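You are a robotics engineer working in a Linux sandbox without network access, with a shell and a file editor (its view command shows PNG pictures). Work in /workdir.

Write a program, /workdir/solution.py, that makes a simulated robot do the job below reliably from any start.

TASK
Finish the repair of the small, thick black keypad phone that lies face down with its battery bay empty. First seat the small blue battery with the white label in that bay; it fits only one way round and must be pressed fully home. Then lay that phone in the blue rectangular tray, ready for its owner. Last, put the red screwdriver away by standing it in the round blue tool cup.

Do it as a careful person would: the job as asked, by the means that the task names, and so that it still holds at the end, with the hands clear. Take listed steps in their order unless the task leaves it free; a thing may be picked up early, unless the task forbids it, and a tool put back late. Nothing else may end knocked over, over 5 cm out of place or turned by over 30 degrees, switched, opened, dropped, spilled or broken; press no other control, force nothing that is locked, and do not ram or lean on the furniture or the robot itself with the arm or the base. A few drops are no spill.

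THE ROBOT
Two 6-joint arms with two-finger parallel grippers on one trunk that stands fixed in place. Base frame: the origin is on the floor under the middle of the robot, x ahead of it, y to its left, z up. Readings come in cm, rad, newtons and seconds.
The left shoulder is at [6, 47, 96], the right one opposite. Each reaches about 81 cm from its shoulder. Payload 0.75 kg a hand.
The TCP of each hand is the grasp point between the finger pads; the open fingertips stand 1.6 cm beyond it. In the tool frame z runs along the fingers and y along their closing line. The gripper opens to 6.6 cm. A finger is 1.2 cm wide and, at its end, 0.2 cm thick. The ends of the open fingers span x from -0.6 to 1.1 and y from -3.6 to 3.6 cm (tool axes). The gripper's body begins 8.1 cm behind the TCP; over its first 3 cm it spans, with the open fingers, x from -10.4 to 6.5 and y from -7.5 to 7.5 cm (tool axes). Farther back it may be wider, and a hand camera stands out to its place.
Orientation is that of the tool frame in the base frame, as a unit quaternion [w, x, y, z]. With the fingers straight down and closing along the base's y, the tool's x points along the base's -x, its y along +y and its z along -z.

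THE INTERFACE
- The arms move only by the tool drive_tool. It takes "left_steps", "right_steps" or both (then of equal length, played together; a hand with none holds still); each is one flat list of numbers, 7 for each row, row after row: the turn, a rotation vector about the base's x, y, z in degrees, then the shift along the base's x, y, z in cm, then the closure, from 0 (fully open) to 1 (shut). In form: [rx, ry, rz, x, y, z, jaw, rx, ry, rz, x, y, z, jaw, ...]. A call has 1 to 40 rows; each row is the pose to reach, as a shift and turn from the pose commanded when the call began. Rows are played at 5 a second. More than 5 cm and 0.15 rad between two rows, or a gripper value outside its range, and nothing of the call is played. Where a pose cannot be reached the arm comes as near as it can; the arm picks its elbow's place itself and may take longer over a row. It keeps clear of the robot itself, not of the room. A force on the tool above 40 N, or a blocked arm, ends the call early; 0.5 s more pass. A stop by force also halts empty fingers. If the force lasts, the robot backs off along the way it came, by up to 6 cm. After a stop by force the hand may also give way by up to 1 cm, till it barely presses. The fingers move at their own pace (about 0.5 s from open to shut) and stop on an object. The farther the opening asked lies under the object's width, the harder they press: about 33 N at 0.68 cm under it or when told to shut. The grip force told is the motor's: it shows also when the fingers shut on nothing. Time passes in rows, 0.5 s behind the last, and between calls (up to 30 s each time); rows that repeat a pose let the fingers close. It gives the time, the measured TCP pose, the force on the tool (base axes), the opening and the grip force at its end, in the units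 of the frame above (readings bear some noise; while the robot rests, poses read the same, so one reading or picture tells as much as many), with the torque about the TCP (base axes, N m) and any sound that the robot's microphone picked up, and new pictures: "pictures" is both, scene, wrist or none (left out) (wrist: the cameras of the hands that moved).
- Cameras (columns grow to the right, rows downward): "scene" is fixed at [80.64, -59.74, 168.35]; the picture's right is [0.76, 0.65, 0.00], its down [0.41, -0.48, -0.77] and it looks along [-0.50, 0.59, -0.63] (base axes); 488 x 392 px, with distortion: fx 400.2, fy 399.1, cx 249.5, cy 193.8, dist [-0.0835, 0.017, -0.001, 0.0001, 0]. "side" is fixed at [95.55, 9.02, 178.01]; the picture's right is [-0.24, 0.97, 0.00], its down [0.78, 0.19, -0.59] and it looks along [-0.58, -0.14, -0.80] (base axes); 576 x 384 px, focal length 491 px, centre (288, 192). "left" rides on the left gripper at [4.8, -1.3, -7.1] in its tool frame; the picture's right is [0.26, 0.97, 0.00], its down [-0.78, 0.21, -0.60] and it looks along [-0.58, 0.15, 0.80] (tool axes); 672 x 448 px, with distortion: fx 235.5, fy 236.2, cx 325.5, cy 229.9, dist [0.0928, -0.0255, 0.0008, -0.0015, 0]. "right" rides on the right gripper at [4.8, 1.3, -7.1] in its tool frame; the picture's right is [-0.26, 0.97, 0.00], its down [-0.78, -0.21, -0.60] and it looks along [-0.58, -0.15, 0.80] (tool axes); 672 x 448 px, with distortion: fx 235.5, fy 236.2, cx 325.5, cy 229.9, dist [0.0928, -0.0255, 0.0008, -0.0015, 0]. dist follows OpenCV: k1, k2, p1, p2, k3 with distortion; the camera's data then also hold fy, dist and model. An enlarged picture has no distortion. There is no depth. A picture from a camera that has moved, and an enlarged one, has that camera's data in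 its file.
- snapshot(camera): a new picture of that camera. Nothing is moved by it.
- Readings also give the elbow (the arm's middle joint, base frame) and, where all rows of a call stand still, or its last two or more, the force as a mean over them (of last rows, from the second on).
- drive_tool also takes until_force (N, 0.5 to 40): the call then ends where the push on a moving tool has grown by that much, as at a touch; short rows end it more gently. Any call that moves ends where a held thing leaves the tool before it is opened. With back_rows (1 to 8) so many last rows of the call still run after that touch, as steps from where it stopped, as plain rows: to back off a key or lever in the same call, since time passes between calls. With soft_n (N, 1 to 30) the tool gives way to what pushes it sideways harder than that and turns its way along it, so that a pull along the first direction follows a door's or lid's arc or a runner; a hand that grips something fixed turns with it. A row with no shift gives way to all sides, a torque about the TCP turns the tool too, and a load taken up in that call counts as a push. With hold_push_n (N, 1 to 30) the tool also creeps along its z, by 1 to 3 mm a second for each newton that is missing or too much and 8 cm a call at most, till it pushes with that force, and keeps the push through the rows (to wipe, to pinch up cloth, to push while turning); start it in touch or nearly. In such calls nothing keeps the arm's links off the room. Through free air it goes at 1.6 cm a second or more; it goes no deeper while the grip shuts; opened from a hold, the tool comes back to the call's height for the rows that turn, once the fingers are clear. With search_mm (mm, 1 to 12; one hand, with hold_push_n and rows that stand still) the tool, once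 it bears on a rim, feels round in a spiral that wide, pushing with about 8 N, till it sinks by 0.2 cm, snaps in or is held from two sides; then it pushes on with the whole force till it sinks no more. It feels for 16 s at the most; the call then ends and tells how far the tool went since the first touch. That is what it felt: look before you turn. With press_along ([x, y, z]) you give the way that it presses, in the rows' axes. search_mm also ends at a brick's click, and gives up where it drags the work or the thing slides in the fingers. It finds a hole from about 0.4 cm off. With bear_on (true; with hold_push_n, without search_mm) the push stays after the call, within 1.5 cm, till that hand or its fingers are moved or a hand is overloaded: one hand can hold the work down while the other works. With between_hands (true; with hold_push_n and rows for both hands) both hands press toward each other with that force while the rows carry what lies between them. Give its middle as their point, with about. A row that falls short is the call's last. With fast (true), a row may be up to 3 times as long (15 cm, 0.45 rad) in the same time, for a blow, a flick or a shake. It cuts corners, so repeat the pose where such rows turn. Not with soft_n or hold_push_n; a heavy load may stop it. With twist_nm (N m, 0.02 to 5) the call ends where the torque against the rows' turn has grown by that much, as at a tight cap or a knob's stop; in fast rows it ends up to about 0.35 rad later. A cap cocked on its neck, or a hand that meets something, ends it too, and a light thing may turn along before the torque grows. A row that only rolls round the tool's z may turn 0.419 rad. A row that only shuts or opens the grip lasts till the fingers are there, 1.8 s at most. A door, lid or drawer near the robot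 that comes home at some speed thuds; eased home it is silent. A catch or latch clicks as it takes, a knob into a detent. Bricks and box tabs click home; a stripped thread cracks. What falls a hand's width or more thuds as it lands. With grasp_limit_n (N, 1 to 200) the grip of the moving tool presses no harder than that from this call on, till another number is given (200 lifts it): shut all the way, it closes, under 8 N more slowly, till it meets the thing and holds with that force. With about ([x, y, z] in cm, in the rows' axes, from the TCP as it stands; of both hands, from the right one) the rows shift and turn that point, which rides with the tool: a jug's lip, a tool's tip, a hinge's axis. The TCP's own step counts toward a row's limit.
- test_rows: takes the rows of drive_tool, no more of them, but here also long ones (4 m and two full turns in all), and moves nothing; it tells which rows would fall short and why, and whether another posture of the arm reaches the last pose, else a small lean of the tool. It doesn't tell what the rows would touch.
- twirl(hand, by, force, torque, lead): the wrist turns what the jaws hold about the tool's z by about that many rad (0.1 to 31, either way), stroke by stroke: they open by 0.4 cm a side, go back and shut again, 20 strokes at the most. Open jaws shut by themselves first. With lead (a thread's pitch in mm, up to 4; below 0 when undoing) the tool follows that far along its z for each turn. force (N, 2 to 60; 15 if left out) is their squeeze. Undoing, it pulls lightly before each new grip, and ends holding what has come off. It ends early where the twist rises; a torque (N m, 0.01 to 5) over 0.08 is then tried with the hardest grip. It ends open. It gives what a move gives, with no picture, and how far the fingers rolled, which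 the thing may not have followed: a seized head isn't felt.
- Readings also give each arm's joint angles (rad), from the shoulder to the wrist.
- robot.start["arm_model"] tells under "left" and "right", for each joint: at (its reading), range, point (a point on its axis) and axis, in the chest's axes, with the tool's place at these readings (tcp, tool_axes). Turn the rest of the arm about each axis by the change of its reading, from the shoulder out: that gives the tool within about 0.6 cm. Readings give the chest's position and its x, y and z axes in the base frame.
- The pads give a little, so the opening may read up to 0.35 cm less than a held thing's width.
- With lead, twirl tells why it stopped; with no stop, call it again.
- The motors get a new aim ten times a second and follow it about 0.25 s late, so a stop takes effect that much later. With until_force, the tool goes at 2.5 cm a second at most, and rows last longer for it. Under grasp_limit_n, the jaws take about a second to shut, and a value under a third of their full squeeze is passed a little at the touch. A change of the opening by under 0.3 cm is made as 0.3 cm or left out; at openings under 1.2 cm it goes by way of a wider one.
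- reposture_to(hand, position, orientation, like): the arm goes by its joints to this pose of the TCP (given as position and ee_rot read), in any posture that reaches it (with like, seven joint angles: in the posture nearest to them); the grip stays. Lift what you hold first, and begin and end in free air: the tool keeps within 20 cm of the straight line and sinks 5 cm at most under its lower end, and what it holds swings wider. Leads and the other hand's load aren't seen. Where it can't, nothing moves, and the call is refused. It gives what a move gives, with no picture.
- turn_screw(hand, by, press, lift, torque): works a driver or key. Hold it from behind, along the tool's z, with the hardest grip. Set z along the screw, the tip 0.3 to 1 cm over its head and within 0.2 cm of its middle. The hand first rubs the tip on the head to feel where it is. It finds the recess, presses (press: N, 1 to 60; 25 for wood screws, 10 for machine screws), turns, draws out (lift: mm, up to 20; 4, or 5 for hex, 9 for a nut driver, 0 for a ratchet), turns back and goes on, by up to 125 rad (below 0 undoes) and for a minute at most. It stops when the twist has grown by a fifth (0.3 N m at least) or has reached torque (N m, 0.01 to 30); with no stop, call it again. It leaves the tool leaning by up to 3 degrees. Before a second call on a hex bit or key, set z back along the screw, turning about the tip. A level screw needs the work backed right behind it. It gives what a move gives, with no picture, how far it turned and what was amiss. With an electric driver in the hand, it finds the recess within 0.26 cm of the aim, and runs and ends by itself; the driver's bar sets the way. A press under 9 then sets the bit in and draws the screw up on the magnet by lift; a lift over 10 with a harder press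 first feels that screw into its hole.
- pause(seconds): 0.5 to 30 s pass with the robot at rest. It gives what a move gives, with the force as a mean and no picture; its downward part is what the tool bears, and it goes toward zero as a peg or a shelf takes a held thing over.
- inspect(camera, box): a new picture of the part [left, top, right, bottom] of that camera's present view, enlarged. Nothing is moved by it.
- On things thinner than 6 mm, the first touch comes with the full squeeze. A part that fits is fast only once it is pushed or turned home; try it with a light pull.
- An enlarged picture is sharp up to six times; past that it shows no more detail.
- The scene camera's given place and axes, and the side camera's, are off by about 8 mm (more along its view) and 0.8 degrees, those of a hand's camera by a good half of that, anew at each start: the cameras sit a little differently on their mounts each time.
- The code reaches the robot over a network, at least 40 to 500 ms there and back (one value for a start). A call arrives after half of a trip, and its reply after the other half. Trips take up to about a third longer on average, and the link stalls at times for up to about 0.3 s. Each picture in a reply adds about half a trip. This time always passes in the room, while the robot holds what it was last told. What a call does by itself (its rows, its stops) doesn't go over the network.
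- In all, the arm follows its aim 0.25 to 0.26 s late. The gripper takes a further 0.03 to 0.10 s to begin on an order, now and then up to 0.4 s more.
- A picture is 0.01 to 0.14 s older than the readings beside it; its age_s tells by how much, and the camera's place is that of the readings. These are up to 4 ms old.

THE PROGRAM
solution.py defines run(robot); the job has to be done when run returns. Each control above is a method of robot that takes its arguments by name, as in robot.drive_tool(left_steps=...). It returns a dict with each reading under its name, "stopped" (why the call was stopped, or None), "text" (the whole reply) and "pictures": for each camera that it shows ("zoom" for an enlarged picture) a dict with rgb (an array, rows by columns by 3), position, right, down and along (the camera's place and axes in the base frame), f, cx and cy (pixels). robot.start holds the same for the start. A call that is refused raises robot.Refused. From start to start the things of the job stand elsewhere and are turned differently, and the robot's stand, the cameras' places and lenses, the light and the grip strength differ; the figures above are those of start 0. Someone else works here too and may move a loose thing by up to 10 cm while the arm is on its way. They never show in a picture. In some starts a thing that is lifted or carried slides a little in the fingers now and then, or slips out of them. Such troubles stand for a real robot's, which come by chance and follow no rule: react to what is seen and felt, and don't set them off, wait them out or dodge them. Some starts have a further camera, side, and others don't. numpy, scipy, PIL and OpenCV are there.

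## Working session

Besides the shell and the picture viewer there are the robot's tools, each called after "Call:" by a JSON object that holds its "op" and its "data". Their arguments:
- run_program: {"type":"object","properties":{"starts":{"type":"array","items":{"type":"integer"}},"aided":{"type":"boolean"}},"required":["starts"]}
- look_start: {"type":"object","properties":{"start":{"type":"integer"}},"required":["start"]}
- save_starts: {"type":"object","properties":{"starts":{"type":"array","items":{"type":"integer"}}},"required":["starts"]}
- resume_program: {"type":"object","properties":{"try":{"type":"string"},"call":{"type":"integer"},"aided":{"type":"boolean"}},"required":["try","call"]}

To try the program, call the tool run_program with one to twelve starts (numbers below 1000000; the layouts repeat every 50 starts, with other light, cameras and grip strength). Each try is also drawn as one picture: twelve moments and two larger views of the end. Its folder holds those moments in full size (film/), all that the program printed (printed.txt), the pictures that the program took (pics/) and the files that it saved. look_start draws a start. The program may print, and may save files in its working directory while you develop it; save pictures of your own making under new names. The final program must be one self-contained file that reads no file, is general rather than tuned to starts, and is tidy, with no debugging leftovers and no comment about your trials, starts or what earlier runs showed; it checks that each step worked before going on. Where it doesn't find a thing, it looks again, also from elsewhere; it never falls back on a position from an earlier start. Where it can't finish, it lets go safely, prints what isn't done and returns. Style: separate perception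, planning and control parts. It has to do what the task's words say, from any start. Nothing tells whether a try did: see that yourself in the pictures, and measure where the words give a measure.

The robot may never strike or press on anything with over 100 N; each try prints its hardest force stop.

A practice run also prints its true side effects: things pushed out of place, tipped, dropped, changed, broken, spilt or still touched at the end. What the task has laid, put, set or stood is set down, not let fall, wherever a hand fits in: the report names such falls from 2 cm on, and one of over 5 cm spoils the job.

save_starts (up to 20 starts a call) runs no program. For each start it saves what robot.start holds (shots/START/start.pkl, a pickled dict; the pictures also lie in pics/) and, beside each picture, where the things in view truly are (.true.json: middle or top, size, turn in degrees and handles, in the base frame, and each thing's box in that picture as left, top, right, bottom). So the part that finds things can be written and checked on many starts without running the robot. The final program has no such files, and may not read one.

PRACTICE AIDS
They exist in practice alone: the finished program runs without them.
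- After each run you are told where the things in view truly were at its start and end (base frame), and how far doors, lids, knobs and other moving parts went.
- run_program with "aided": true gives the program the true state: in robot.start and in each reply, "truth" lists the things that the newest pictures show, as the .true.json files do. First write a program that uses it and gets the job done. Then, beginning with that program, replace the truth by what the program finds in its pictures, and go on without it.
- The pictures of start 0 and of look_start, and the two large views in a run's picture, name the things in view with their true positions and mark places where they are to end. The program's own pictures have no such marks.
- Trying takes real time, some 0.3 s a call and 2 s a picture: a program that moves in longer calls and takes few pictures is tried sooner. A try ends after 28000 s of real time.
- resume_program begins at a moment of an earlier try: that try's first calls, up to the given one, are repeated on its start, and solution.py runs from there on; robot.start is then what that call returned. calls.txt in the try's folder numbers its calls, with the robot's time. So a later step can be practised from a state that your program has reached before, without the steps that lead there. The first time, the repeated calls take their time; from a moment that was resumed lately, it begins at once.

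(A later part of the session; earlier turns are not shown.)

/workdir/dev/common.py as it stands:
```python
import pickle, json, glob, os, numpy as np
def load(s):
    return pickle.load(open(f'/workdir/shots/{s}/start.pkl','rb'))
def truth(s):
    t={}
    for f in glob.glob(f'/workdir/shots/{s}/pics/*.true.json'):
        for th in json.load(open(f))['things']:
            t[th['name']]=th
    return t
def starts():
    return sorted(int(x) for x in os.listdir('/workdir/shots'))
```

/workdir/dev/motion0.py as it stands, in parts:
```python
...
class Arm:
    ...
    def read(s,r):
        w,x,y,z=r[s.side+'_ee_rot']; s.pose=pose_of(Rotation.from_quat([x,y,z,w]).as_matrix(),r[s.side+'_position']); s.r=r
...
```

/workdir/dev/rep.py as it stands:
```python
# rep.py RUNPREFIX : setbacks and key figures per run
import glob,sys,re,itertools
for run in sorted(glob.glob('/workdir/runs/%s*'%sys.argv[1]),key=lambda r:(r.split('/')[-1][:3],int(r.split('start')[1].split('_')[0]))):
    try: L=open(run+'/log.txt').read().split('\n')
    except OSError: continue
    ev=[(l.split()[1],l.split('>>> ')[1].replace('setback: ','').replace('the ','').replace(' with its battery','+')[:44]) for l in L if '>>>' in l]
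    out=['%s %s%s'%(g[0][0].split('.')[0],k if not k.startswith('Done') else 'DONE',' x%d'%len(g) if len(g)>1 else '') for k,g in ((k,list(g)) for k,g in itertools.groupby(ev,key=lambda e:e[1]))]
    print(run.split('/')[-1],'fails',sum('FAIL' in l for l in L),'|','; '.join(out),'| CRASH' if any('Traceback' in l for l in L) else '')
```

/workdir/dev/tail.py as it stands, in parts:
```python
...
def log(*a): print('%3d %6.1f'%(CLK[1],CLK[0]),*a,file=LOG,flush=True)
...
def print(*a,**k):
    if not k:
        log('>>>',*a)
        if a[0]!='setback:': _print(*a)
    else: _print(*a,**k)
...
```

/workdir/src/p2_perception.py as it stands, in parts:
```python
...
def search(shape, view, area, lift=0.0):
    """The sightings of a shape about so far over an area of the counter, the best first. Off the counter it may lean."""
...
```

Call:
{"op": "run_program", "data": {"starts": [184,185,186,187,188,189,190,191,192,193,194,195], "aided": false}}

```text
start 184: the program ran to its end; ended at 309 s after 180 calls; force stops 0; side effects: none; picture: runs/033_start184/film.png
truly, at the start (base frame, cm): keypad phone middle [39.7, 2.1, 90.7], turned -54.0 degrees; blue parts tray middle [31.1, 21.5, 91.7], turned 175.0 degrees; red screwdriver middle [41.1, 18.7, 90.5], turned 30.0 degrees; blue tool cup middle [61.1, 12.5, 94.3], turned -90.0 degrees; swivel cap middle [44.0, 13.7, 90.6], turned to -0.0 degrees (shut 0.0, open 360.0); silver middle frame middle [54.6, 36.2, 90.3], turned -2.0 degrees; torch box lid middle [67.6, -41.6, 95.3], turned to -0.0 degrees (shut 0.0, open 105.0); old screen middle [61.1, -31.5, 90.1], turned -91.0 degrees; white glue tube middle [62.0, -31.1, 91.4], turned -78.0 degrees; head torch middle [67.5, -41.8,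 92.3], turned -84.0 degrees; blue battery middle [44.0, -13.0, 90.3], turned -90.0 degrees
truly, at the end (base frame, cm): keypad phone middle [31.1, 21.5, 91.1], turned -5.0 degrees; blue parts tray middle [31.1, 21.5, 91.7], turned 175.0 degrees; red screwdriver middle [59.8, 11.3, 95.6], turned 33.0 degrees; blue tool cup middle [61.1, 12.5, 94.3], turned -90.0 degrees; blue battery middle [31.0, 20.0, 91.5], turned -5.0 degrees; silver middle frame middle [54.6, 36.2, 90.3], turned -2.0 degrees; old screen middle [61.1, -31.5, 90.1], turned -91.0 degrees; white glue tube middle [62.0, -31.1, 91.4], turned -78.0 degrees
truly, parts that move: swivel cap turns from 0 (shut) to 360 (open) degrees: -0 at the start, -0 to -0 on the way, -0 at the end; torch box lid turns from 0 (shut) to 105 (open) degrees: -0 at the start, -0 to -0 on the way, -0 at the end; swivel cap turns from 0 (shut) to 360 (open) degrees: -0 at the start, -0.1 to -0 on the way, -0.1 at the end; swivel cap turns from 0 (shut) to 360 (open) degrees: 0 at the start, 0 to 0 on the way, 0 at the end; tweezers leg turns from 0 (shut) to 3 (open) degrees: 3 at the start, 3 to 3 on the way, 3 at the end; power button slides from 0 (shut) to 1 (open) mm: -0 at the start, -0 to -0 on the way, -0 at the end; left board screw turns from 0 (shut) to 1080 (open) degrees: 0 at the start, 0 to 0 on the way, 0 at the end; right board screw turns from 0 (shut) to 1080 (open) degrees: 0 at the start, 0 to 0 on the way, 0 at the end
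Done: the battery is home, the phone lies in the tray and the screwdriver stands in the cup.

start 185: the program ran to its end; ended at 737 s after 428 calls; force stops 0; side effects: red driver is still touched; red driver cap is still touched; red driver was dropped, not set down; picture: runs/033_start185/film.png
truly, at the start (base frame, cm): keypad phone middle [37.9, -14.3, 90.7], turned -113.0 degrees; blue parts tray middle [41.8, 16.9, 91.7], turned 175.0 degrees; red screwdriver middle [49.1, -0.5, 90.5], turned -58.0 degrees; blue tool cup middle [59.2, 11.3, 94.3], turned 150.0 degrees; swivel cap middle [44.1, -3.5, 90.6], turned to -0.0 degrees (shut 0.0, open 360.0); blue battery middle [49.0, -23.0, 90.3], turned -90.0 degrees; silver middle frame middle [59.6, 26.2, 90.3], turned -2.0 degrees
truly, at the end (base frame, cm): keypad phone middle [41.7, 16.8, 91.1], turned -5.0 degrees; blue parts tray middle [41.8, 16.9, 91.7], turned 175.0 degrees; red screwdriver middle [8.2, -5.4, 14.5], turned 132.0 degrees; blue tool cup middle [59.2, 11.3, 94.3], turned 150.0 degrees; blue battery middle [41.6, 15.3, 91.5], turned -4.0 degrees; silver middle frame middle [59.6, 26.2, 90.3], turned -2.0 degrees
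truly, parts that move: swivel cap turns from 0 (shut) to 360 (open) degrees: -0 at the start, -0 to 0.9 on the way, 0 at the end; swivel cap turns from 0 (shut) to 360 (open) degrees: -0 at the start, -0 to -0 on the way, -0 at the end; swivel cap turns from 0 (shut) to 360 (open) degrees: 0 at the start, 0 to 0 on the way, 0 at the end; power button slides from 0 (shut) to 1 (open) mm: -0 at the start, -0 to -0 on the way, -0 at the end; tweezers leg turns from 0 (shut) to 3 (open) degrees: 3 at the start, 3 to 3 on the way, 3 at the end; swivel cap turns from 0 (shut) to 360 (open) degrees: -3.6 at the start, -3.6 to -3.6 on the way, -3.6 at the end; swivel cap turns from 0 (shut) to 360 (open) degrees: -3 at the start, -3 to -3 on the way, -3 at the end; swivel cap turns from 0 (shut) to 360 (open) degrees: 0.9 at the start, 0.9 to 0.9 on the way, 0.9 at the end
Not done: standing the screwdriver in the cup; cannot find the screwdriver

start 186: the program ran to its end; ended at 407 s after 260 calls; force stops 0; side effects: none; picture: runs/033_start186/film.png
truly, at the start (base frame, cm): keypad phone middle [45.5, -7.5, 90.7], turned 38.0 degrees; blue parts tray middle [48.8, 24.6, 91.7], turned -1.0 degrees; red screwdriver middle [37.5, 5.8, 90.5], turned -16.0 degrees; blue tool cup middle [66.1, 7.5, 94.3], turned -90.0 degrees; swivel cap middle [35.9, 0.3, 90.6], turned to -0.0 degrees (shut 0.0, open 360.0); blue battery middle [49.0, -18.0, 90.3], turned -90.0 degrees
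truly, at the end (base frame, cm): keypad phone middle [48.8, 24.5, 91.1], turned 179.0 degrees; blue parts tray middle [48.8, 24.6, 91.7], turned -1.0 degrees; red screwdriver middle [65.0, 9.5, 95.8], turned 157.0 degrees; blue tool cup middle [66.1, 7.5, 94.3], turned -90.0 degrees; blue battery middle [48.8, 26.0, 91.5], turned 179.0 degrees; silver middle frame middle [59.6, 31.2, 90.3], turned -2.0 degrees
truly, parts that move: swivel cap turns from 0 (shut) to 360 (open) degrees: -0 at the start, -0 to 0.5 on the way, 0.5 at the end; power button slides from 0 (shut) to 1 (open) mm: -0 at the start, -0 to -0 on the way, -0 at the end; swivel cap turns from 0 (shut) to 360 (open) degrees: -0 at the start, -0 to -0 on the way, -0 at the end; swivel cap turns from 0 (shut) to 360 (open) degrees: 0 at the start, 0 to 0 on the way, 0 at the end; tweezers leg turns from 0 (shut) to 3 (open) degrees: 3 at the start, 3 to 3 on the way, 3 at the end; left board screw turns from 0 (shut) to 1080 (open) degrees: 0 at the start, 0 to 0 on the way, 0 at the end; right board screw turns from 0 (shut) to 1080 (open) degrees: 0 at the start, 0 to 0 on the way, 0 at the end; swivel cap turns from 0 (shut) to 360 (open) degrees: -0 at the start, -0 to -0 on the way, -0 at the end
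Done: the battery is home, the phone lies in the tray and the screwdriver stands in the cup.

start 187: the program ran to its end; ended at 325 s after 205 calls; force stops 0; side effects: none; picture: runs/033_start187/film.png
truly, at the start (base frame, cm): keypad phone middle [36.0, -6.9, 90.7], turned -140.0 degrees; blue parts tray middle [43.4, 25.8, 91.7], turned 103.0 degrees; red screwdriver middle [55.7, 9.6, 90.5], turned 16.0 degrees; blue tool cup middle [66.1, 7.5, 94.3], turned -90.0 degrees; power button middle [35.9, -10.9, 90.7], slid to -0.0 (shut 0.0, open 0.1); swivel cap middle [57.3, 4.1, 90.6], turned to -0.0 degrees (shut 0.0, open 360.0); blue battery middle [49.0, -18.0, 90.3], turned -90.0 degrees
truly, at the end (base frame, cm): keypad phone middle [43.4, 25.9, 91.1], turned -77.0 degrees; blue parts tray middle [43.4, 25.8, 91.7], turned 103.0 degrees; red screwdriver middle [65.2, 9.5, 95.8], turned 29.0 degrees; blue tool cup middle [66.1, 7.5, 94.3], turned -90.0 degrees; blue battery middle [41.9, 25.5, 91.5], turned -76.0 degrees; silver middle frame middle [59.6, 31.2, 90.3], turned -2.0 degrees
truly, parts that move: power button slides from 0 (shut) to 1 (open) mm: -0 at the start, -0 to -0 on the way, -0 at the end; swivel cap turns from 0 (shut) to 360 (open) degrees: -0 at the start, -0 to -0 on the way, -0 at the end; swivel cap turns from 0 (shut) to 360 (open) degrees: -0 at the start, -0 to -0 on the way, -0 at the end; swivel cap turns from 0 (shut) to 360 (open) degrees: 0 at the start, 0 to 0 on the way, 0 at the end; tweezers leg turns from 0 (shut) to 3 (open) degrees: 3 at the start, 3 to 3 on the way, 3 at the end; SIM tray slides from 0 (shut) to 22 (open) mm: 0 at the start, 0 to 0 on the way, 0 at the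 end; left board screw turns from 0 (shut) to 1080 (open) degrees: 0 at the start, 0 to 0 on the way, 0 at the end; swivel cap turns from 0 (shut) to 360 (open) degrees: 1 at the start, 1 to 1 on the way, 1 at the end
Done: the battery is home, the phone lies in the tray and the screwdriver stands in the cup.

start 188: the program ran to its end; ended at 380 s after 212 calls; force stops 0; side effects: none; picture: runs/033_start188/film.png
truly, at the start (base frame, cm): keypad phone middle [35.4, 0.5, 90.7], turned 165.0 degrees; blue parts tray middle [34.3, 22.9, 91.7], turned -137.0 degrees; red screwdriver middle [44.9, 7.6, 90.5], turned -4.0 degrees; blue tool cup middle [61.1, 12.5, 94.3], turned -90.0 degrees; swivel cap middle [44.6, 1.8, 90.6], turned to -0.0 degrees (shut 0.0, open 360.0); silver middle frame middle [54.6, 36.2, 90.3], turned -2.0 degrees; torch box lid middle [67.6, -41.6, 95.3], turned to -0.0 degrees (shut 0.0, open 105.0); old screen middle [61.1, -31.5, 90.1], turned -91.0 degrees; white glue tube middle [62.0, -31.1, 91.4], turned -78.0 degrees; head torch middle [67.5, -41.8, 92.3], turned -84.0 degrees; blue battery middle [44.0, -13.0, 90.3], turned -90.0 degrees
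truly, at the end (base frame, cm): keypad phone middle [34.1, 22.9, 91.1], turned -137.0 degrees; blue parts tray middle [34.3, 22.9, 91.7], turned -137.0 degrees; red screwdriver middle [62.1, 10.3, 95.9], turned -27.0 degrees; blue tool cup middle [61.1, 12.5, 94.3], turned -90.0 degrees; blue battery middle [33.1, 24.0, 91.5], turned -137.0 degrees; silver middle frame middle [54.6, 36.2, 90.3], turned -2.0 degrees; old screen middle [61.1, -31.5, 90.1], turned -91.0 degrees; white glue tube middle [62.0, -31.1, 91.4], turned -78.0 degrees
truly, parts that move: swivel cap turns from 0 (shut) to 360 (open) degrees: -0 at the start, -0 to -0 on the way, -0 at the end; torch box lid turns from 0 (shut) to 105 (open) degrees: -0 at the start, -0 to -0 on the way, -0 at the end; swivel cap turns from 0 (shut) to 360 (open) degrees: -0 at the start, -0 to -0 on the way, -0 at the end; swivel cap turns from 0 (shut) to 360 (open) degrees: 0 at the start, 0 to 0 on the way, 0 at the end; tweezers leg turns from 0 (shut) to 3 (open) degrees: 3 at the start, 3 to 3 on the way, 3 at the end; power button slides from 0 (shut) to 1 (open) mm: -0 at the start, -0 to -0 on the way, -0 at the end; left board screw turns from 0 (shut) to 1080 (open) degrees: 0 at the start, 0 to 0 on the way, 0 at the end; right board screw turns from 0 (shut) to 1080 (open) degrees: 0 at the start, 0 to 0 on the way, 0 at the end
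Done: the battery is home, the phone lies in the tray and the screwdriver stands in the cup.

start 189: the program ran to its end; ended at 274 s after 149 calls; force stops 0; side effects: none; picture: runs/033_start189/film.png
truly, at the start (base frame, cm): keypad phone middle [41.6, -3.8, 90.7], turned -17.0 degrees; blue parts tray middle [28.8, 10.9, 91.7], turned 165.0 degrees; red screwdriver middle [47.4, 11.0, 90.5], turned 176.0 degrees; blue tool cup middle [61.1, 7.5, 94.3], turned -90.0 degrees; blue battery middle [44.0, -18.0, 90.3], turned -90.0 degrees; swivel cap middle [47.8, 16.8, 90.6], turned to -0.0 degrees (shut 0.0, open 360.0); phone battery middle [59.2, -7.1, 90.7], turned -36.0 degrees; opened phone middle [59.9, -6.1, 90.8], turned -36.0 degrees; silver middle frame middle [54.6, 31.2, 90.3], turned -2.0 degrees; red work mat top [61.3, -17.3, 90.3], turned -90.0 degrees
truly, at the end (base frame, cm): keypad phone middle [28.8, 10.9, 91.1], turned -15.0 degrees; blue parts tray middle [28.8, 10.9, 91.7], turned 165.0 degrees; red screwdriver middle [63.2, 7.2, 95.8], turned 72.0 degrees; blue tool cup middle [61.1, 7.5, 94.3], turned -90.0 degrees; blue battery middle [28.4, 9.4, 91.5], turned -15.0 degrees; silver middle frame middle [54.6, 31.2, 90.3], turned -2.0 degrees; old screen middle [61.1, -36.5, 90.1], turned -91.0 degrees; white glue tube middle [62.0, -36.1, 91.4], turned -78.0 degrees; plum 6.5 inch screen guard middle [60.0, -26.4, 90.0], turned -77.0 degrees
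truly, parts that move: swivel cap turns from 0 (shut) to 360 (open) degrees: -0 at the start, -0 to -0 on the way, -0 at the end; swivel cap turns from 0 (shut) to 360 (open) degrees: -0 at the start, -0 to -0 on the way, -0 at the end; swivel cap turns from 0 (shut) to 360 (open) degrees: 0 at the start, 0 to 0 on the way, 0 at the end; tweezers leg turns from 0 (shut) to 3 (open) degrees: 3 at the start, 3 to 3 on the way, 3 at the end; power button slides from 0 (shut) to 1 (open) mm: -0 at the start, -0 to -0 on the way, -0 at the end; left board screw turns from 0 (shut) to 1080 (open) degrees: 0 at the start, 0 to 0 on the way, 0 at the end; swivel cap turns from 0 (shut) to 360 (open) degrees: -0.3 at the start, -0.3 to -0.3 on the way, -0.3 at the end; swivel cap turns from 0 (shut) to 360 (open) degrees: -0.3 at the start, -0.3 to -0.3 on the way, -0.3 at the end
Done: the battery is home, the phone lies in the tray and the screwdriver stands in the cup.

start 190: the program ran to its end; ended at 353 s after 184 calls; force stops 0; side effects: none; picture: runs/033_start190/film.png
truly, at the start (base frame, cm): keypad phone middle [47.9, 0.8, 90.7], turned 61.0 degrees; blue parts tray middle [40.4, 22.4, 91.7], turned -38.0 degrees; red screwdriver middle [54.3, 16.3, 90.5], turned -18.0 degrees; blue tool cup middle [67.4, 7.9, 94.3], turned 5.0 degrees; blue battery middle [49.0, -18.0, 90.3], turned -90.0 degrees; swivel cap middle [52.5, 10.8, 90.6], turned to -0.0 degrees (shut 0.0, open 360.0)
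truly, at the end (base frame, cm): keypad phone middle [40.4, 22.4, 91.1], turned -38.0 degrees; blue parts tray middle [40.4, 22.4, 91.7], turned -38.0 degrees; red screwdriver middle [65.1, 8.4, 95.9], turned 74.0 degrees; blue tool cup middle [67.4, 7.9, 94.3], turned 5.0 degrees; blue battery middle [39.4, 21.2, 91.5], turned -38.0 degrees; silver middle frame middle [59.6, 31.2, 90.3], turned -2.0 degrees
truly, parts that move: swivel cap turns from 0 (shut) to 360 (open) degrees: -0 at the start, -0 to -0 on the way, -0 at the end; swivel cap turns from 0 (shut) to 360 (open) degrees: -0 at the start, -1.9 to -0 on the way, -1.9 at the end; tweezers leg turns from 0 (shut) to 3 (open) degrees: 3 at the start, 3 to 3 on the way, 3 at the end; swivel cap turns from 0 (shut) to 360 (open) degrees: 0 at the start, 0 to 0 on the way, 0 at the end; power button slides from 0 (shut) to 1 (open) mm: -0 at the start, -0 to -0 on the way, -0 at the end; left board screw turns from 0 (shut) to 1080 (open) degrees: 0 at the start, 0 to 0 on the way, 0 at the end; swivel cap turns from 0 (shut) to 360 (open) degrees: -3.4 at the start, -3.4 to -3.4 on the way, -3.4 at the end; swivel cap turns from 0 (shut) to 360 (open) degrees: -3.4 at the start, -3.4 to -3.4 on the way, -3.4 at the end
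Done: the battery is home, the phone lies in the tray and the screwdriver stands in the cup.

start 191: the program ran to its end; ended at 238 s after 143 calls; force stops 0; side effects: none; picture: runs/033_start191/film.png
truly, at the start (base frame, cm): keypad phone middle [30.7, -11.8, 90.7], turned -142.0 degrees; blue parts tray middle [38.4, 28.2, 91.7], turned 124.0 degrees; red screwdriver middle [35.5, 6.2, 90.5], turned 17.0 degrees; blue tool cup middle [63.3, 8.2, 94.3], turned -83.0 degrees; swivel cap middle [37.2, 0.7, 90.6], turned to -0.0 degrees (shut 0.0, open 360.0); power button middle [30.4, -15.8, 90.7], slid to -0.0 (shut 0.0, open 0.1); blue battery middle [44.0, -18.0, 90.3], turned -90.0 degrees; old screen middle [61.1, -36.5, 90.1], turned -91.0 degrees; white glue tube middle [62.0, -36.1, 91.4], turned -78.0 degrees; torch box lid middle [67.6, -46.6, 95.3], turned to -0.0 degrees (shut 0.0, open 105.0); silver middle frame middle [54.6, 31.2, 90.3], turned -2.0 degrees; head torch middle [67.5, -46.8, 92.3], turned -84.0 degrees; plum 6.5 inch screen guard middle [60.0, -26.4, 90.0], turned -77.0 degrees; clear torch box middle [67.6, -46.7, 92.3], turned -84.0 degrees
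truly, at the end (base frame, cm): keypad phone middle [38.4, 28.2, 91.1], turned -56.0 degrees; blue parts tray middle [38.4, 28.2, 91.7], turned 124.0 degrees; red screwdriver middle [64.7, 6.0, 96.0], turned 27.0 degrees; blue tool cup middle [63.3, 8.2, 94.3], turned -83.0 degrees; blue battery middle [37.2, 27.4, 91.5], turned -56.0 degrees; silver middle frame middle [54.6, 31.2, 90.3], turned -2.0 degrees; old screen middle [61.1, -36.5, 90.1], turned -91.0 degrees; white glue tube middle [62.0, -36.1, 91.4], turned -78.0 degrees; plum 6.5 inch screen guard middle [60.0, -26.4, 90.0], turned -77.0 degrees
truly, parts that move: swivel cap turns from 0 (shut) to 360 (open) degrees: -0 at the start, -0 to -0 on the way, -0 at the end; power button slides from 0 (shut) to 1 (open) mm: -0 at the start, -0 to -0 on the way, -0 at the end; torch box lid turns from 0 (shut) to 105 (open) degrees: -0 at the start, -0 to -0 on the way, -0 at the end; left board screw turns from 0 (shut) to 1080 (open) degrees: 0 at the start, 0 to 0 on the way, 0 at the end; right board screw turns from 0 (shut) to 1080 (open) degrees: 0 at the start, 0 to 0 on the way, 0 at the end; swivel cap turns from 0 (shut) to 360 (open) degrees: -0 at the start, -0 to -0 on the way, -0 at the end; tweezers leg turns from 0 (shut) to 3 (open) degrees: 3 at the start, 3 to 3 on the way, 3 at the end; swivel cap turns from 0 (shut) to 360 (open) degrees: 0 at the start, 0 to 0 on the way, 0 at the end
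Done: the battery is home, the phone lies in the tray and the screwdriver stands in the cup.

start 192: the program ran to its end; ended at 386 s after 242 calls; force stops 0; side effects: none; picture: runs/033_start192/film.png
truly, at the start (base frame, cm): keypad phone middle [36.5, -10.2, 90.7], turned -74.0 degrees; blue parts tray middle [31.1, 8.2, 91.7], turned 95.0 degrees; red screwdriver middle [45.2, 2.3, 90.5], turned 32.0 degrees; blue tool cup middle [54.9, -0.6, 94.3], turned -179.0 degrees; blue battery middle [44.0, -28.0, 90.3], turned -90.0 degrees; swivel cap middle [48.2, -2.5, 90.6], turned to -0.0 degrees (shut 0.0, open 360.0); phone battery middle [59.2, -17.1, 90.7], turned -36.0 degrees; opened phone middle [59.9, -16.1, 90.8], turned -36.0 degrees; silver middle frame middle [54.6, 21.2, 90.3], turned -2.0 degrees; red work mat top [61.3, -27.3, 90.3], turned -90.0 degrees
truly, at the end (base frame, cm): keypad phone middle [31.3, 8.9, 91.1], turned -89.0 degrees; blue parts tray middle [31.0, 9.1, 91.7], turned 92.0 degrees; red screwdriver middle [57.0, 0.5, 95.9], turned 133.0 degrees; blue tool cup middle [54.9, -0.6, 94.3], turned -179.0 degrees; blue battery middle [29.8, 8.9, 91.5], turned -89.0 degrees; plum 6.5 inch screen guard middle [60.0, -36.4, 90.0], turned -77.0 degrees; silver middle frame middle [54.6, 21.2, 90.3], turned -2.0 degrees; old screen middle [61.0, -46.5, 90.1], turned -91.0 degrees; white glue tube middle [62.0, -46.2, 91.4], turned -78.0 degrees
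truly, parts that move: swivel cap turns from 0 (shut) to 360 (open) degrees: -0 at the start, -0.5 to -0 on the way, -0.5 at the end; swivel cap turns from 0 (shut) to 360 (open) degrees: -0 at the start, -0 to 1.7 on the way, 1.7 at the end; swivel cap turns from 0 (shut) to 360 (open) degrees: 0 at the start, 0 to 0 on the way, 0 at the end; tweezers leg turns from 0 (shut) to 3 (open) degrees: 3 at the start, 3 to 3 on the way, 3 at the end; left board screw turns from 0 (shut) to 1080 (open) degrees: 0 at the start, 0 to 0 on the way, 0 at the end; right board screw turns from 0 (shut) to 1080 (open) degrees: 0 at the start, 0 to 0 on the way, 0 at the end; power button slides from 0 (shut) to 1 (open) mm: -0 at the start, -0 to -0 on the way, -0 at the end; swivel cap turns from 0 (shut) to 360 (open) degrees: 0.7 at the start, 0.7 to 0.7 on the way, 0.7 at the end
Done: the battery is home, the phone lies in the tray and the screwdriver stands in the cup.

start 193: the program ran to its end; ended at 263 s after 165 calls; force stops 0; side effects: none; picture: runs/033_start193/film.png
truly, at the start (base frame, cm): keypad phone middle [38.3, -7.5, 90.7], turned 47.0 degrees; blue parts tray middle [44.3, 29.5, 91.7], turned 71.0 degrees; red screwdriver middle [40.2, 6.0, 90.5], turned 165.0 degrees; blue tool cup middle [66.1, 7.5, 94.3], turned -90.0 degrees; swivel cap middle [41.7, 11.6, 90.6], turned to -0.0 degrees (shut 0.0, open 360.0); blue battery middle [49.0, -18.0, 90.3], turned -90.0 degrees
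truly, at the end (base frame, cm): keypad phone middle [44.4, 29.5, 91.1], turned -109.0 degrees; blue parts tray middle [44.3, 29.5, 91.7], turned 71.0 degrees; red screwdriver middle [63.6, 8.5, 96.0], turned 71.0 degrees; blue tool cup middle [66.1, 7.5, 94.3], turned -90.0 degrees; blue battery middle [42.9, 30.0, 91.5], turned -109.0 degrees; silver middle frame middle [59.6, 31.2, 90.3], turned -2.0 degrees
truly, parts that move: swivel cap turns from 0 (shut) to 360 (open) degrees: -0 at the start, -0 to -0 on the way, -0 at the end; swivel cap turns from 0 (shut) to 360 (open) degrees: -0 at the start, -0 to -0 on the way, -0 at the end; swivel cap turns from 0 (shut) to 360 (open) degrees: 0 at the start, 0 to 0 on the way, 0 at the end; SIM tray slides from 0 (shut) to 22 (open) mm: 0 at the start, 0 to 0 on the way, 0 at the end; left board screw turns from 0 (shut) to 1080 (open) degrees: 0 at the start, 0 to 0 on the way, 0 at the end; tweezers leg turns from 0 (shut) to 3 (open) degrees: 3 at the start, 3 to 3 on the way, 3 at the end; power button slides from 0 (shut) to 1 (open) mm: -0 at the start, -0 to -0 on the way, -0 at the end; swivel cap turns from 0 (shut) to 360 (open) degrees: -1.8 at the start, -1.8 to -1.8 on the way, -1.8 at the end
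Done: the battery is home, the phone lies in the tray and the screwdriver stands in the cup.

start 194: the program ran to its end; ended at 326 s after 175 calls; force stops 0; side effects: none; picture: runs/033_start194/film.png
truly, at the start (base frame, cm): keypad phone middle [38.3, -0.1, 90.7], turned 79.0 degrees; blue parts tray middle [39.1, 27.0, 91.7], turned -150.0 degrees; red screwdriver middle [40.2, 13.7, 90.5], turned 98.0 degrees; blue tool cup middle [54.9, 9.5, 94.3], turned 15.0 degrees; swivel cap middle [46.0, 14.5, 90.6], turned to -0.0 degrees (shut 0.0, open 360.0); silver middle frame middle [54.6, 31.2, 90.3], turned -2.0 degrees; blue battery middle [44.0, -18.0, 90.3], turned -90.0 degrees; old screen middle [61.1, -36.5, 90.1], turned -91.0 degrees; white glue tube middle [62.0, -36.1, 91.4], turned -78.0 degrees; torch box lid middle [67.6, -46.6, 95.3], turned to -0.0 degrees (shut 0.0, open 105.0); head torch middle [67.5, -46.8, 92.3], turned -84.0 degrees; plum 6.5 inch screen guard middle [60.0, -26.4, 90.0], turned -77.0 degrees; clear torch box middle [67.6, -46.7, 92.3], turned -84.0 degrees
truly, at the end (base frame, cm): keypad phone middle [39.1, 27.1, 91.1], turned 30.0 degrees; blue parts tray middle [39.1, 27.0, 91.7], turned -150.0 degrees; red screwdriver middle [55.0, 9.0, 94.9], turned 116.0 degrees; blue tool cup middle [55.0, 9.5, 94.3], turned 16.0 degrees; blue battery middle [39.9, 25.8, 91.5], turned 30.0 degrees; silver middle frame middle [54.6, 31.2, 90.3], turned -2.0 degrees; old screen middle [61.1, -36.5, 90.1], turned -91.0 degrees; white glue tube middle [62.0, -36.1, 91.4], turned -78.0 degrees; swivel cap middle [51.4, 8.7, 99.4], turned to -26.8 degrees (shut 0.0, open 360.0); plum 6.5 inch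 screen guard middle [60.0, -26.4, 90.0], turned -77.0 degrees
truly, parts that move: swivel cap turns from 0 (shut) to 360 (open) degrees: -0 at the start, -26.8 to -0 on the way, -26.8 at the end; torch box lid turns from 0 (shut) to 105 (open) degrees: -0 at the start, -0 to -0 on the way, -0 at the end; swivel cap turns from 0 (shut) to 360 (open) degrees: -0 at the start, -0 to 0.8 on the way, 0.8 at the end; tweezers leg turns from 0 (shut) to 3 (open) degrees: 3 at the start, 3 to 3 on the way, 3 at the end; swivel cap turns from 0 (shut) to 360 (open) degrees: 0 at the start, 0 to 0 on the way, 0 at the end; power button slides from 0 (shut) to 1 (open) mm: -0 at the start, -0 to -0 on the way, -0 at the end; swivel cap turns from 0 (shut) to 360 (open) degrees: 0.7 at the start, 0.7 to 0.7 on the way, 0.7 at the end; swivel cap turns from 0 (shut) to 360 (open) degrees: 0.7 at the start, 0.7 to 0.7 on the way, 0.7 at the end
Done: the battery is home, the phone lies in the tray and the screwdriver stands in the cup.

start 195: the program ran to its end; ended at 334 s after 200 calls; force stops 0; side effects: none; picture: runs/033_start195/film.png
truly, at the start (base frame, cm): keypad phone middle [29.6, -9.5, 90.7], turned -106.0 degrees; blue parts tray middle [28.4, 14.7, 91.7], turned 175.0 degrees; red screwdriver middle [45.8, 6.0, 90.5], turned 2.0 degrees; blue tool cup middle [53.3, 8.5, 94.3], turned -160.0 degrees; swivel cap middle [46.0, 0.3, 90.6], turned to -0.0 degrees (shut 0.0, open 360.0); blue battery middle [44.0, -23.0, 90.3], turned -90.0 degrees; phone battery middle [59.2, -12.1, 90.7], turned -36.0 degrees; silver middle frame middle [54.6, 26.2, 90.3], turned -2.0 degrees; opened phone middle [59.9, -11.1, 90.8], turned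 -36.0 degrees; red work mat top [61.3, -22.3, 90.3], turned -90.0 degrees
truly, at the end (base frame, cm): keypad phone middle [28.5, 14.7, 91.1], turned -5.0 degrees; blue parts tray middle [28.4, 14.7, 91.7], turned 175.0 degrees; red screwdriver middle [51.3, 6.8, 96.0], turned 135.0 degrees; blue tool cup middle [53.3, 8.5, 94.3], turned -160.0 degrees; blue battery middle [28.3, 13.1, 91.5], turned -5.0 degrees; silver middle frame middle [54.6, 26.2, 90.3], turned -2.0 degrees; old screen middle [61.0, -41.5, 90.1], turned -91.0 degrees; plum 6.5 inch screen guard middle [60.0, -31.4, 90.0], turned -77.0 degrees; white glue tube middle [62.0, -41.2, 91.4], turned -78.0 degrees; swivel cap middle [50.4, 6.5, 101.7], turned to 20.0 degrees (shut 0.0, open 360.0)
truly, parts that move: swivel cap turns from 0 (shut) to 360 (open) degrees: -0 at the start, -0 to 20 on the way, 20 at the end; power button slides from 0 (shut) to 1 (open) mm: -0 at the start, -0 to -0 on the way, -0 at the end; swivel cap turns from 0 (shut) to 360 (open) degrees: -0 at the start, -0 to -0 on the way, -0 at the end; swivel cap turns from 0 (shut) to 360 (open) degrees: 0 at the start, 0 to 0 on the way, 0 at the end; tweezers leg turns from 0 (shut) to 3 (open) degrees: 3 at the start, 3 to 3 on the way, 3 at the end; swivel cap turns from 0 (shut) to 360 (open) degrees: 1.6 at the start, 1.6 to 1.6 on the way, 1.6 at the end; swivel cap turns from 0 (shut) to 360 (open) degrees: 1.7 at the start, 1.7 to 1.7 on the way, 1.7 at the end; swivel cap turns from 0 (shut) to 360 (open) degrees: 0 at the start, 0 to 0 on the way, 0 at the end
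Done: the battery is home, the phone lies in the tray and the screwdriver stands in the cup.
```

```bash
cd /workdir/dev; python rep.py 033; awk '/PLAN screwdriver/{f=1} f' ../runs/033_start185/log.txt | cut -c1-200 | grep -v "    slide" | head -75
```

```text
033_start184 fails 7 | 54 phone slipped out of fingers; 307 DONE 
033_start185 fails 39 | 31 phone has moved; 191 phone+ slipped out of fingers; 288 screwdriver slipped out of fingers x3; 525 cannot find screwdriver x3; 727 Not done: standing screwdriver in cup; canno 
033_start186 fails 2 | 52 phone slipped out of fingers; 280 screwdriver slipped out of fingers; 406 DONE 
033_start187 fails 1 | 26 phone has moved; 324 DONE 
033_start188 fails 6 | 34 phone has moved; 247 screwdriver slipped out of fingers; 378 DONE 
033_start189 fails 2 | 33 phone has moved; 273 DONE 
033_start190 fails 0 | 351 DONE 
033_start191 fails 1 | 24 phone has moved; 237 DONE 
033_start192 fails 4 | 163 phone+ slipped out of fingers; 307 screwdriver slipped out of fingers; 385 DONE 
033_start193 fails 2 | 262 DONE 
033_start194 fails 3 | 29 phone has moved; 324 DONE 
033_start195 fails 2 | 33 phone has moved; 234 screwdriver slipped out of fingers; 288 cup has moved; 333 DONE 
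154  238.4 PLAN screwdriver right cost 1.2 y -3.8 tilt -24 roll 0 cam +1 goal tilt 24
155  255.9   travel left [ 25.    40.89 113.  ] err [ 0.56 -0.24  0.46] 2.5 q [-0.27 -0.26  1.57 -0.04  1.86 -0.29]
156  257.0   viewpoint ['screwdr'] [0. 0. 4.]
157  265.9   travel right [44.75 -3.08 95.56] err [-0.14 -0.26  0.06] 1.3 q [ 0.9   0.79  0.9  -0.18  1.11 -2.68]
158  265.9 v052_Screwd doubt 2.2607069822969494 sup 0.89 seen 1.00 delta [ 0.31  0.12 -0.17 -1.73 -0.02  0.76] 
158  265.9   lean right [ 1.78 -1.93  1.87] dz 0.21
160  265.9 v053_Cup doubt 2.0 sup 1.00 seen 1.00 delta [ 0.03 -0.05  0.08  0.03  0.01 -0.27] 
160  265.9   watch []
163  265.9 v054_Tray doubt 2.0 sup 0.80 seen 1.00 delta [ 0.09  0.05  0.12 -0.35 -0.68  0.24] 
163  265.9   watch []
163  265.9 PLAN screwdriver right cost 1.3 y -3.8 tilt -24 roll 0 cam +1 goal tilt 24
164  270.6   viewpoint ['screwdr'] [0.  0.  1.5]
165  272.5   travel right [45.18 -3.26 93.06] err [-0.23  0.14  0.13] 0.2 q [ 0.89  0.82  0.93 -0.16  1.05 -2.7 ]
166  272.5 v055_Screwd doubt 0.8 sup 0.88 seen 1.00 delta [ 0.05 -0.07  0.02 -0.11 -0.01 -0.05] 
166  272.5   lean right [ 1.85 -2.02  1.92] dz 0.19
168  275.6   settle [0.04 0.   0.01] 0.2 h 1.54
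170  278.9   settle [ 0.02 -0.07  0.03] 0.1 h 0.06
171  280.2   GRIP 0.7
173  282.2 v056_held sup 0.81 seen 1.00 delta [ 0.25 -0.05  0.    0.   -0.02 -0.24]
174  288.2 STOPPED stopped in row 15 (right hand): the held thing left the tool; the commanded pose is now the measured one
174  288.2 >>> setback: the screwdriver slipped out of the fingers
177  289.8 v057_Screwd doubt 2.0 sup 0.84 seen 1.00 delta [ 0.01  0.    0.02 -0.04 -0.25 -0.17] 
178  289.8 v058_Screwd doubt 2.0 sup 0.83 seen 1.00 delta [ -0.06  -4.26   0.03   0.46   1.41 177.84] 
178  289.8   lean right [ 2.13 -1.85  1.92] dz 0.14
180  302.9   travel right [ 25.   -40.89 113.  ] err [0.55 0.3  0.68] 3.3 q [ 0.35 -0.21  1.53 -0.04  1.92  0.38]
181  304.1   viewpoint ['screwdr'] [ 0.   -1.64  1.5 ]
183  314.4   travel left [39.26  4.45 95.29] err [-0.06  0.18  0.04] 0.6 q [-0.94  0.82  0.81  0.09  1.44 -1.07]
184  314.4 v059_Screwd doubt 2.0235549059574756 sup 0.94 seen 0.89 delta [-0.11 -0.49 -0.05 -2.05 -0.31  0.07] 
184  314.4   lean left [ 1.68 -1.67  0.19] dz 0.12
185  314.4 v060_Tray doubt 3.088288976978442 sup 0.82 seen 0.67 delta [-0.01 -0.22  0.1  -0.33  1.95 -0.12] 
185  314.4 PLAN screwdriver left cost 1.7 y -3.8 tilt -18 roll 0 cam +1 goal tilt 64
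186  317.7   viewpoint ['screwdr'] [0. 0. 4.]
188  329.5   travel left [34.01  5.58 95.61] err [-0.08 -0.07  0.23] 3.5 q [-1.07  0.67  1.07  0.25  1.34  1.89]
189  329.5 v061_Screwd doubt 2.1405183350079744 sup 0.99 seen 1.00 delta [-0.15 -0.01  0.06 -0.18 -0.04  0.36] 
189  329.5   lean left [ 1.75 -1.84  0.19] dz 0.04
190  329.5 v062_Tray doubt 2.801161324360391 sup 1.00 seen 0.32 delta [ 0.12 -0.14 -0.35 -0.76  0.88 -0.13] 
192  329.5 v063_Cup doubt 2.0 sup 1.00 seen 1.00 delta [ 0.04 -0.05  0.07  0.03 -0.02 -0.43] 
192  329.5   watch []
194  329.5 v064_Tray doubt 2.0 sup 0.86 seen 1.00 delta [-0.   -0.   -0.01  0.08  0.   -0.05] 
194  329.5   watch []
194  329.5 PLAN screwdriver left cost 1.7 y -3.8 tilt -18 roll 0 cam +1 goal tilt 64
195  334.0   viewpoint ['screwdr'] [0.  0.  1.5]
196  335.9   travel left [34.    5.7  93.11] err [ 0.03  0.02 -0.23] 0.3 q [-1.07  0.65  1.21  0.28  1.17  1.85]
197  335.9 v065_Screwd doubt 0.8 sup 0.92 seen 1.00 delta [-0.04 -0.06  0.    0.28  0.03  0.22] 
197  335.9   lean left [ 1.68 -1.56  0.19] dz 0.06
198  335.9 v066_Tray doubt 0.9716341789718892 sup 1.00 seen 0.23 delta [ 0.21 -0.1  -0.12 -0.82  0.35 -0.02] 
200  339.7   settle [0.03 0.01 0.02] 0.3 h 1.56
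203  344.8   settle [ 0.02  0.04 -0.  ] 0.1 h 0.03
204  346.1   GRIP 0.67
205  348.7 STOPPED stopped in row 6 (left hand): the held thing left the tool; the commanded pose is now the measured one
205  348.7 >>> setback: the screwdriver slipped out of the fingers
208  361.1   travel left [ 25.    40.89 113.  ] err [ 0.46 -0.15  0.8 ] 2.9 q [-0.3  -0.24  1.54 -0.01  1.9  -0.3 ]
210  361.1 v067_Screwd doubt 2.0 sup 0.91 seen 1.00 delta [-0.51 -0.6  -0.81 -0.73  0.11  0.77] 
213  361.1 v068_Cup doubt 2.0 sup 1.00 seen 1.00 delta [ 0.05 -0.05  0.11  0.11  0.08 -0.33] 
214  364.7   viewpoint ['screwdr'] [ 0.   -1.64  1.5 ]
216  374.6   travel left [38.4   4.81 95.29] err [-0.05  0.09 -0.29] 0.6 q [-0.94  0.81  0.83  0.06  1.45 -1.12]
217  374.6 v069_Screwd doubt 2.0 sup 0.91 seen 1.00 delta [ 0.15  0.25 -0.01 -0.57 -0.07 -0.97] 
217  374.6   lean left [ 1.86 -2.09  1.16] dz 0.07
218  374.6 v070_Tray doubt 3.152581679543992 sup 0.80 seen 0.66 delta [ 0.19 -0.07  0.16 -0.59  2.4   1.02] 
219  374.6 v071_Loaded_FAIL doubt 3.0880848464576136
219  374.6 PLAN screwdriver left cost 1.6 y -3.8 tilt -18 roll 0 cam +1 goal tilt 64
220  379.4   viewpoint ['screwdr'] [0. 0. 4.]
222  391.2   travel left [33.82  5.43 95.61] err [ 0.04 -0.01  0.28] 3.9 q [-1.08  0.68  1.04  0.25  1.38  1.84]
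223  391.2 v072_Screwd doubt 2.148759199317036 sup 0.96 seen 1.00 delta [-0.22  0.    0.03  0.55  0.04  0.17] 
223  391.2   lean left [ 1.73 -1.56  0.99] dz 0.09
224  391.2 v073_Tray doubt 2.812240105884266 sup 1.00 seen 0.31 delta [ 0.15 -0.15 -0.34 -0.99  0.52 -0.38] 
225  391.2 v074_Loaded_FAIL doubt 2.740930786410572
227  391.2 v075_Cup doubt 2.0 sup 1.00 seen 1.00 delta [ 0.03 -0.05  0.08  0.03  0.03 -0.65] 
227  391.2   watch []
230  391.2 v076_Tray doubt 2.0 sup 0.79 seen 1.00 delta [ 0.03  0.01  0.03 -0.42 -0.33  0.29] 
230  391.2   watch []
230  391.2 PLAN screwdriver left cost 1.6 y -3.8 tilt -18 roll 0 cam +1 goal tilt 64
231  397.4   viewpoint ['screwdr'] [0.  0.  1.5]
232  399.6   travel left [33.74  5.62 93.11] err [ 0.03 -0.1  -0.11] 0.4 q [-1.08  0.66  1.19  0.28  1.2   1.79]
233  399.6 v077_Screwd doubt 0.8 sup 0.92 seen 1.00 delta [-0.05 -0.03  0.02  0.02  0.    0.23] 
```

View /workdir/runs/033_start185/film.png

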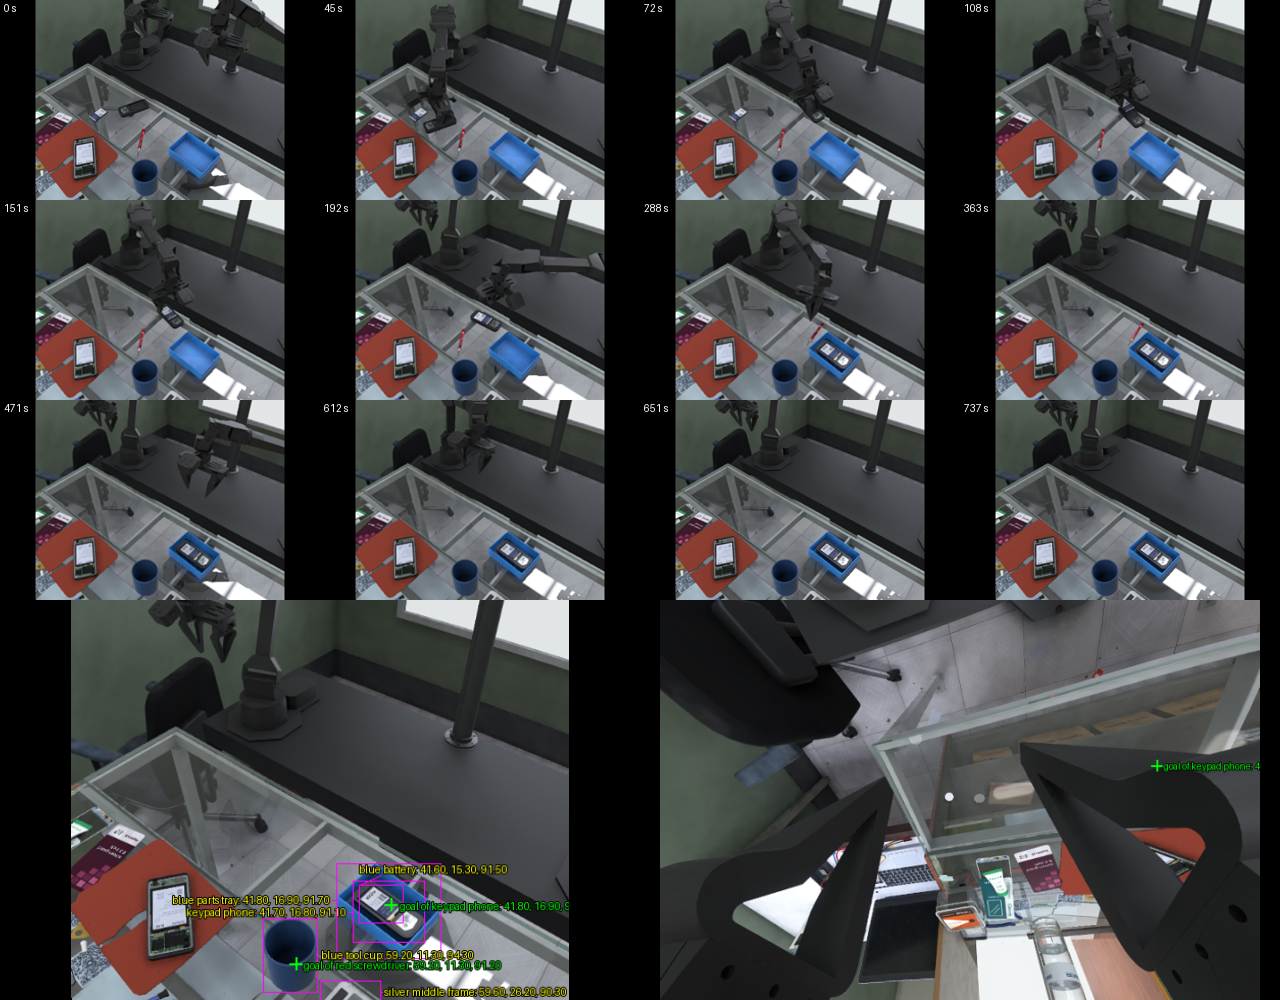

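```bash
cd /workdir/dev; awk '$1>=233 && $1<=250' ../runs/033_start185/log.txt | cut -c1-200 | head -30; python - <<'E'
import glob,re
for run in sorted(glob.glob('/workdir/runs/0[23]*')):
    try: L=open(run+'/log.txt').read().split('\n')
    except: continue
    if '028_' in run or '029_' in run: continue
    for i,l in enumerate(L):
        if 'STOPPED' in l and 'left the tool' in l:
            g=[j for j in range(i) if 'GRIP' in L[j]][-1]
            p=[x for x in L[:i] if 'PLAN' in x][-1].split('PLAN')[1].split()[0]
            if p!='screwdriver': continue
            t=float(l[3:10])-float(L[g][3:10]); ntrav=sum('travel' in x for x in L[g:i])
            nxt=[x for x in L[i:i+60] if '_Screwd' in x and 'FAIL' not in x]
            print(run[14:],'t %.1f'%t,'travels',ntrav,re.search(r'row \d+',l).group(0),'first seen',(int(nxt[0][:3])-int(l[:3])) if nxt else None)
E
```

```text
233  399.6 v077_Screwd doubt 0.8 sup 0.92 seen 1.00 delta [-0.05 -0.03  0.02  0.02  0.    0.23] 
233  399.6   lean left [ 1.72 -1.55  0.76] dz 0.07
234  399.6 v078_Tray doubt 0.9830996078644976 sup 1.00 seen 0.22 delta [ 0.15 -0.12 -0.13 -1.11  0.25 -0.57] 
235  399.6 v079_Loaded_FAIL doubt 0.9556935111760417
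237  403.7     slide [ 0.05  0.   -0.07] 0.2
237  403.7   settle [ 0.05  0.   -0.07] 0.2 h 1.47
238  405.4     slide [0.03 0.07 0.29] 0.7
239  406.9     slide [-0.1   0.02  0.01] 0.3
240  408.6     slide [-0.07  0.02  0.01] 0.2
240  408.6   settle [-0.07  0.02  0.01] 0.2 h 0.05
241  409.9   GRIP 0.67
242  411.8     slide [ 0.   -0.03 -0.35] 0.2
243  411.8 v080_held sup 0.88 seen 1.00 delta [-0.16  0.02  0.05  0.22 -0.01 -0.  ]
243  411.8 PLAN screwdriver left cost 1.3 y -3.9 tilt -18 roll -0 cam +1 goal tilt 64
243  411.8   viewpoint ['cup'] [-24.5    0.     4.45]
244  419.6 STOPPED stopped in row 25 (left hand): the held thing left the tool; the commanded pose is now the measured one
244  419.6 HEARD  thud, thud
244  419.6 >>> setback: the screwdriver slipped out of the fingers
246  428.3   travel left [ 25.    40.89 113.  ] err [ 0.32 -0.21  0.49] 2.0 q [-0.3  -0.26  1.56 -0.01  1.88 -0.29]
250  428.3 v081_Cup doubt 2.0 sup 1.00 seen 1.00 delta [ 0.04 -0.05  0.1   0.07 -0.   -0.61] 
020_start38 t 2.5 travels 0 row 6 first seen 4
021_start133 t 7.0 travels 0 row 11 first seen 3
027_start109 t 2.0 travels 0 row 6 first seen 4
027_start121 t 2.5 travels 0 row 6 first seen 4
031_start165 t 7.1 travels 0 row 11 first seen 3
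032_start175 t 3.9 travels 0 row 4 first seen 3
032_start181 t 2.4 travels 0 row 6 first seen 3
033_start185 t 8.0 travels 0 row 15 first seen 3
033_start185 t 2.6 travels 0 row 6 first seen 5
033_start185 t 9.7 travels 0 row 25 first seen None
033_start186 t 6.5 travels 0 row 17 first seen 3
033_start188 t 6.2 travels 0 row 7 first seen 3
033_start192 t 7.1 travels 0 row 13 first seen 3
033_start195 t 7.5 travels 0 row 14 first seen 9
```

```bash
cd /workdir/dev; cat t_dip.py
```

```text
from lib import *
from common import *
from t_plan import A
d=load(0); arm=A(d,'right'); k=arm.kinematics
q0=np.array([0.55,0.73,1.07,0.27,1.32,1.6]); q1=np.array([1.13,0.88,0.99,-1.58,0.89,1.75])
a=k.forward(q0); b=k.forward(q1)
hold=hold_at(-4.3,-0.45,np.pi/2,np.radians(-17))
for yaw in (np.pi/2,-np.pi/2):
    hold=hold_at(-4.3,-0.45,yaw,np.radians(-17))
    if not is_blind(hold): break
hand=Hand(0.7,SCREWDRIVER,inverse(hold))
a=shift(z=2-height_of(a,hand))@a
print(height_of(a,hand),height_of(b,hand))
c=route(k,a,b,hand,{})
js=[k.joints(p) for p in [a]+c]
for u,v in zip(js,js[1:]):
    print([round(float(height_of(k.forward(q),hand)),1) for q in between(u,v,12)])
```

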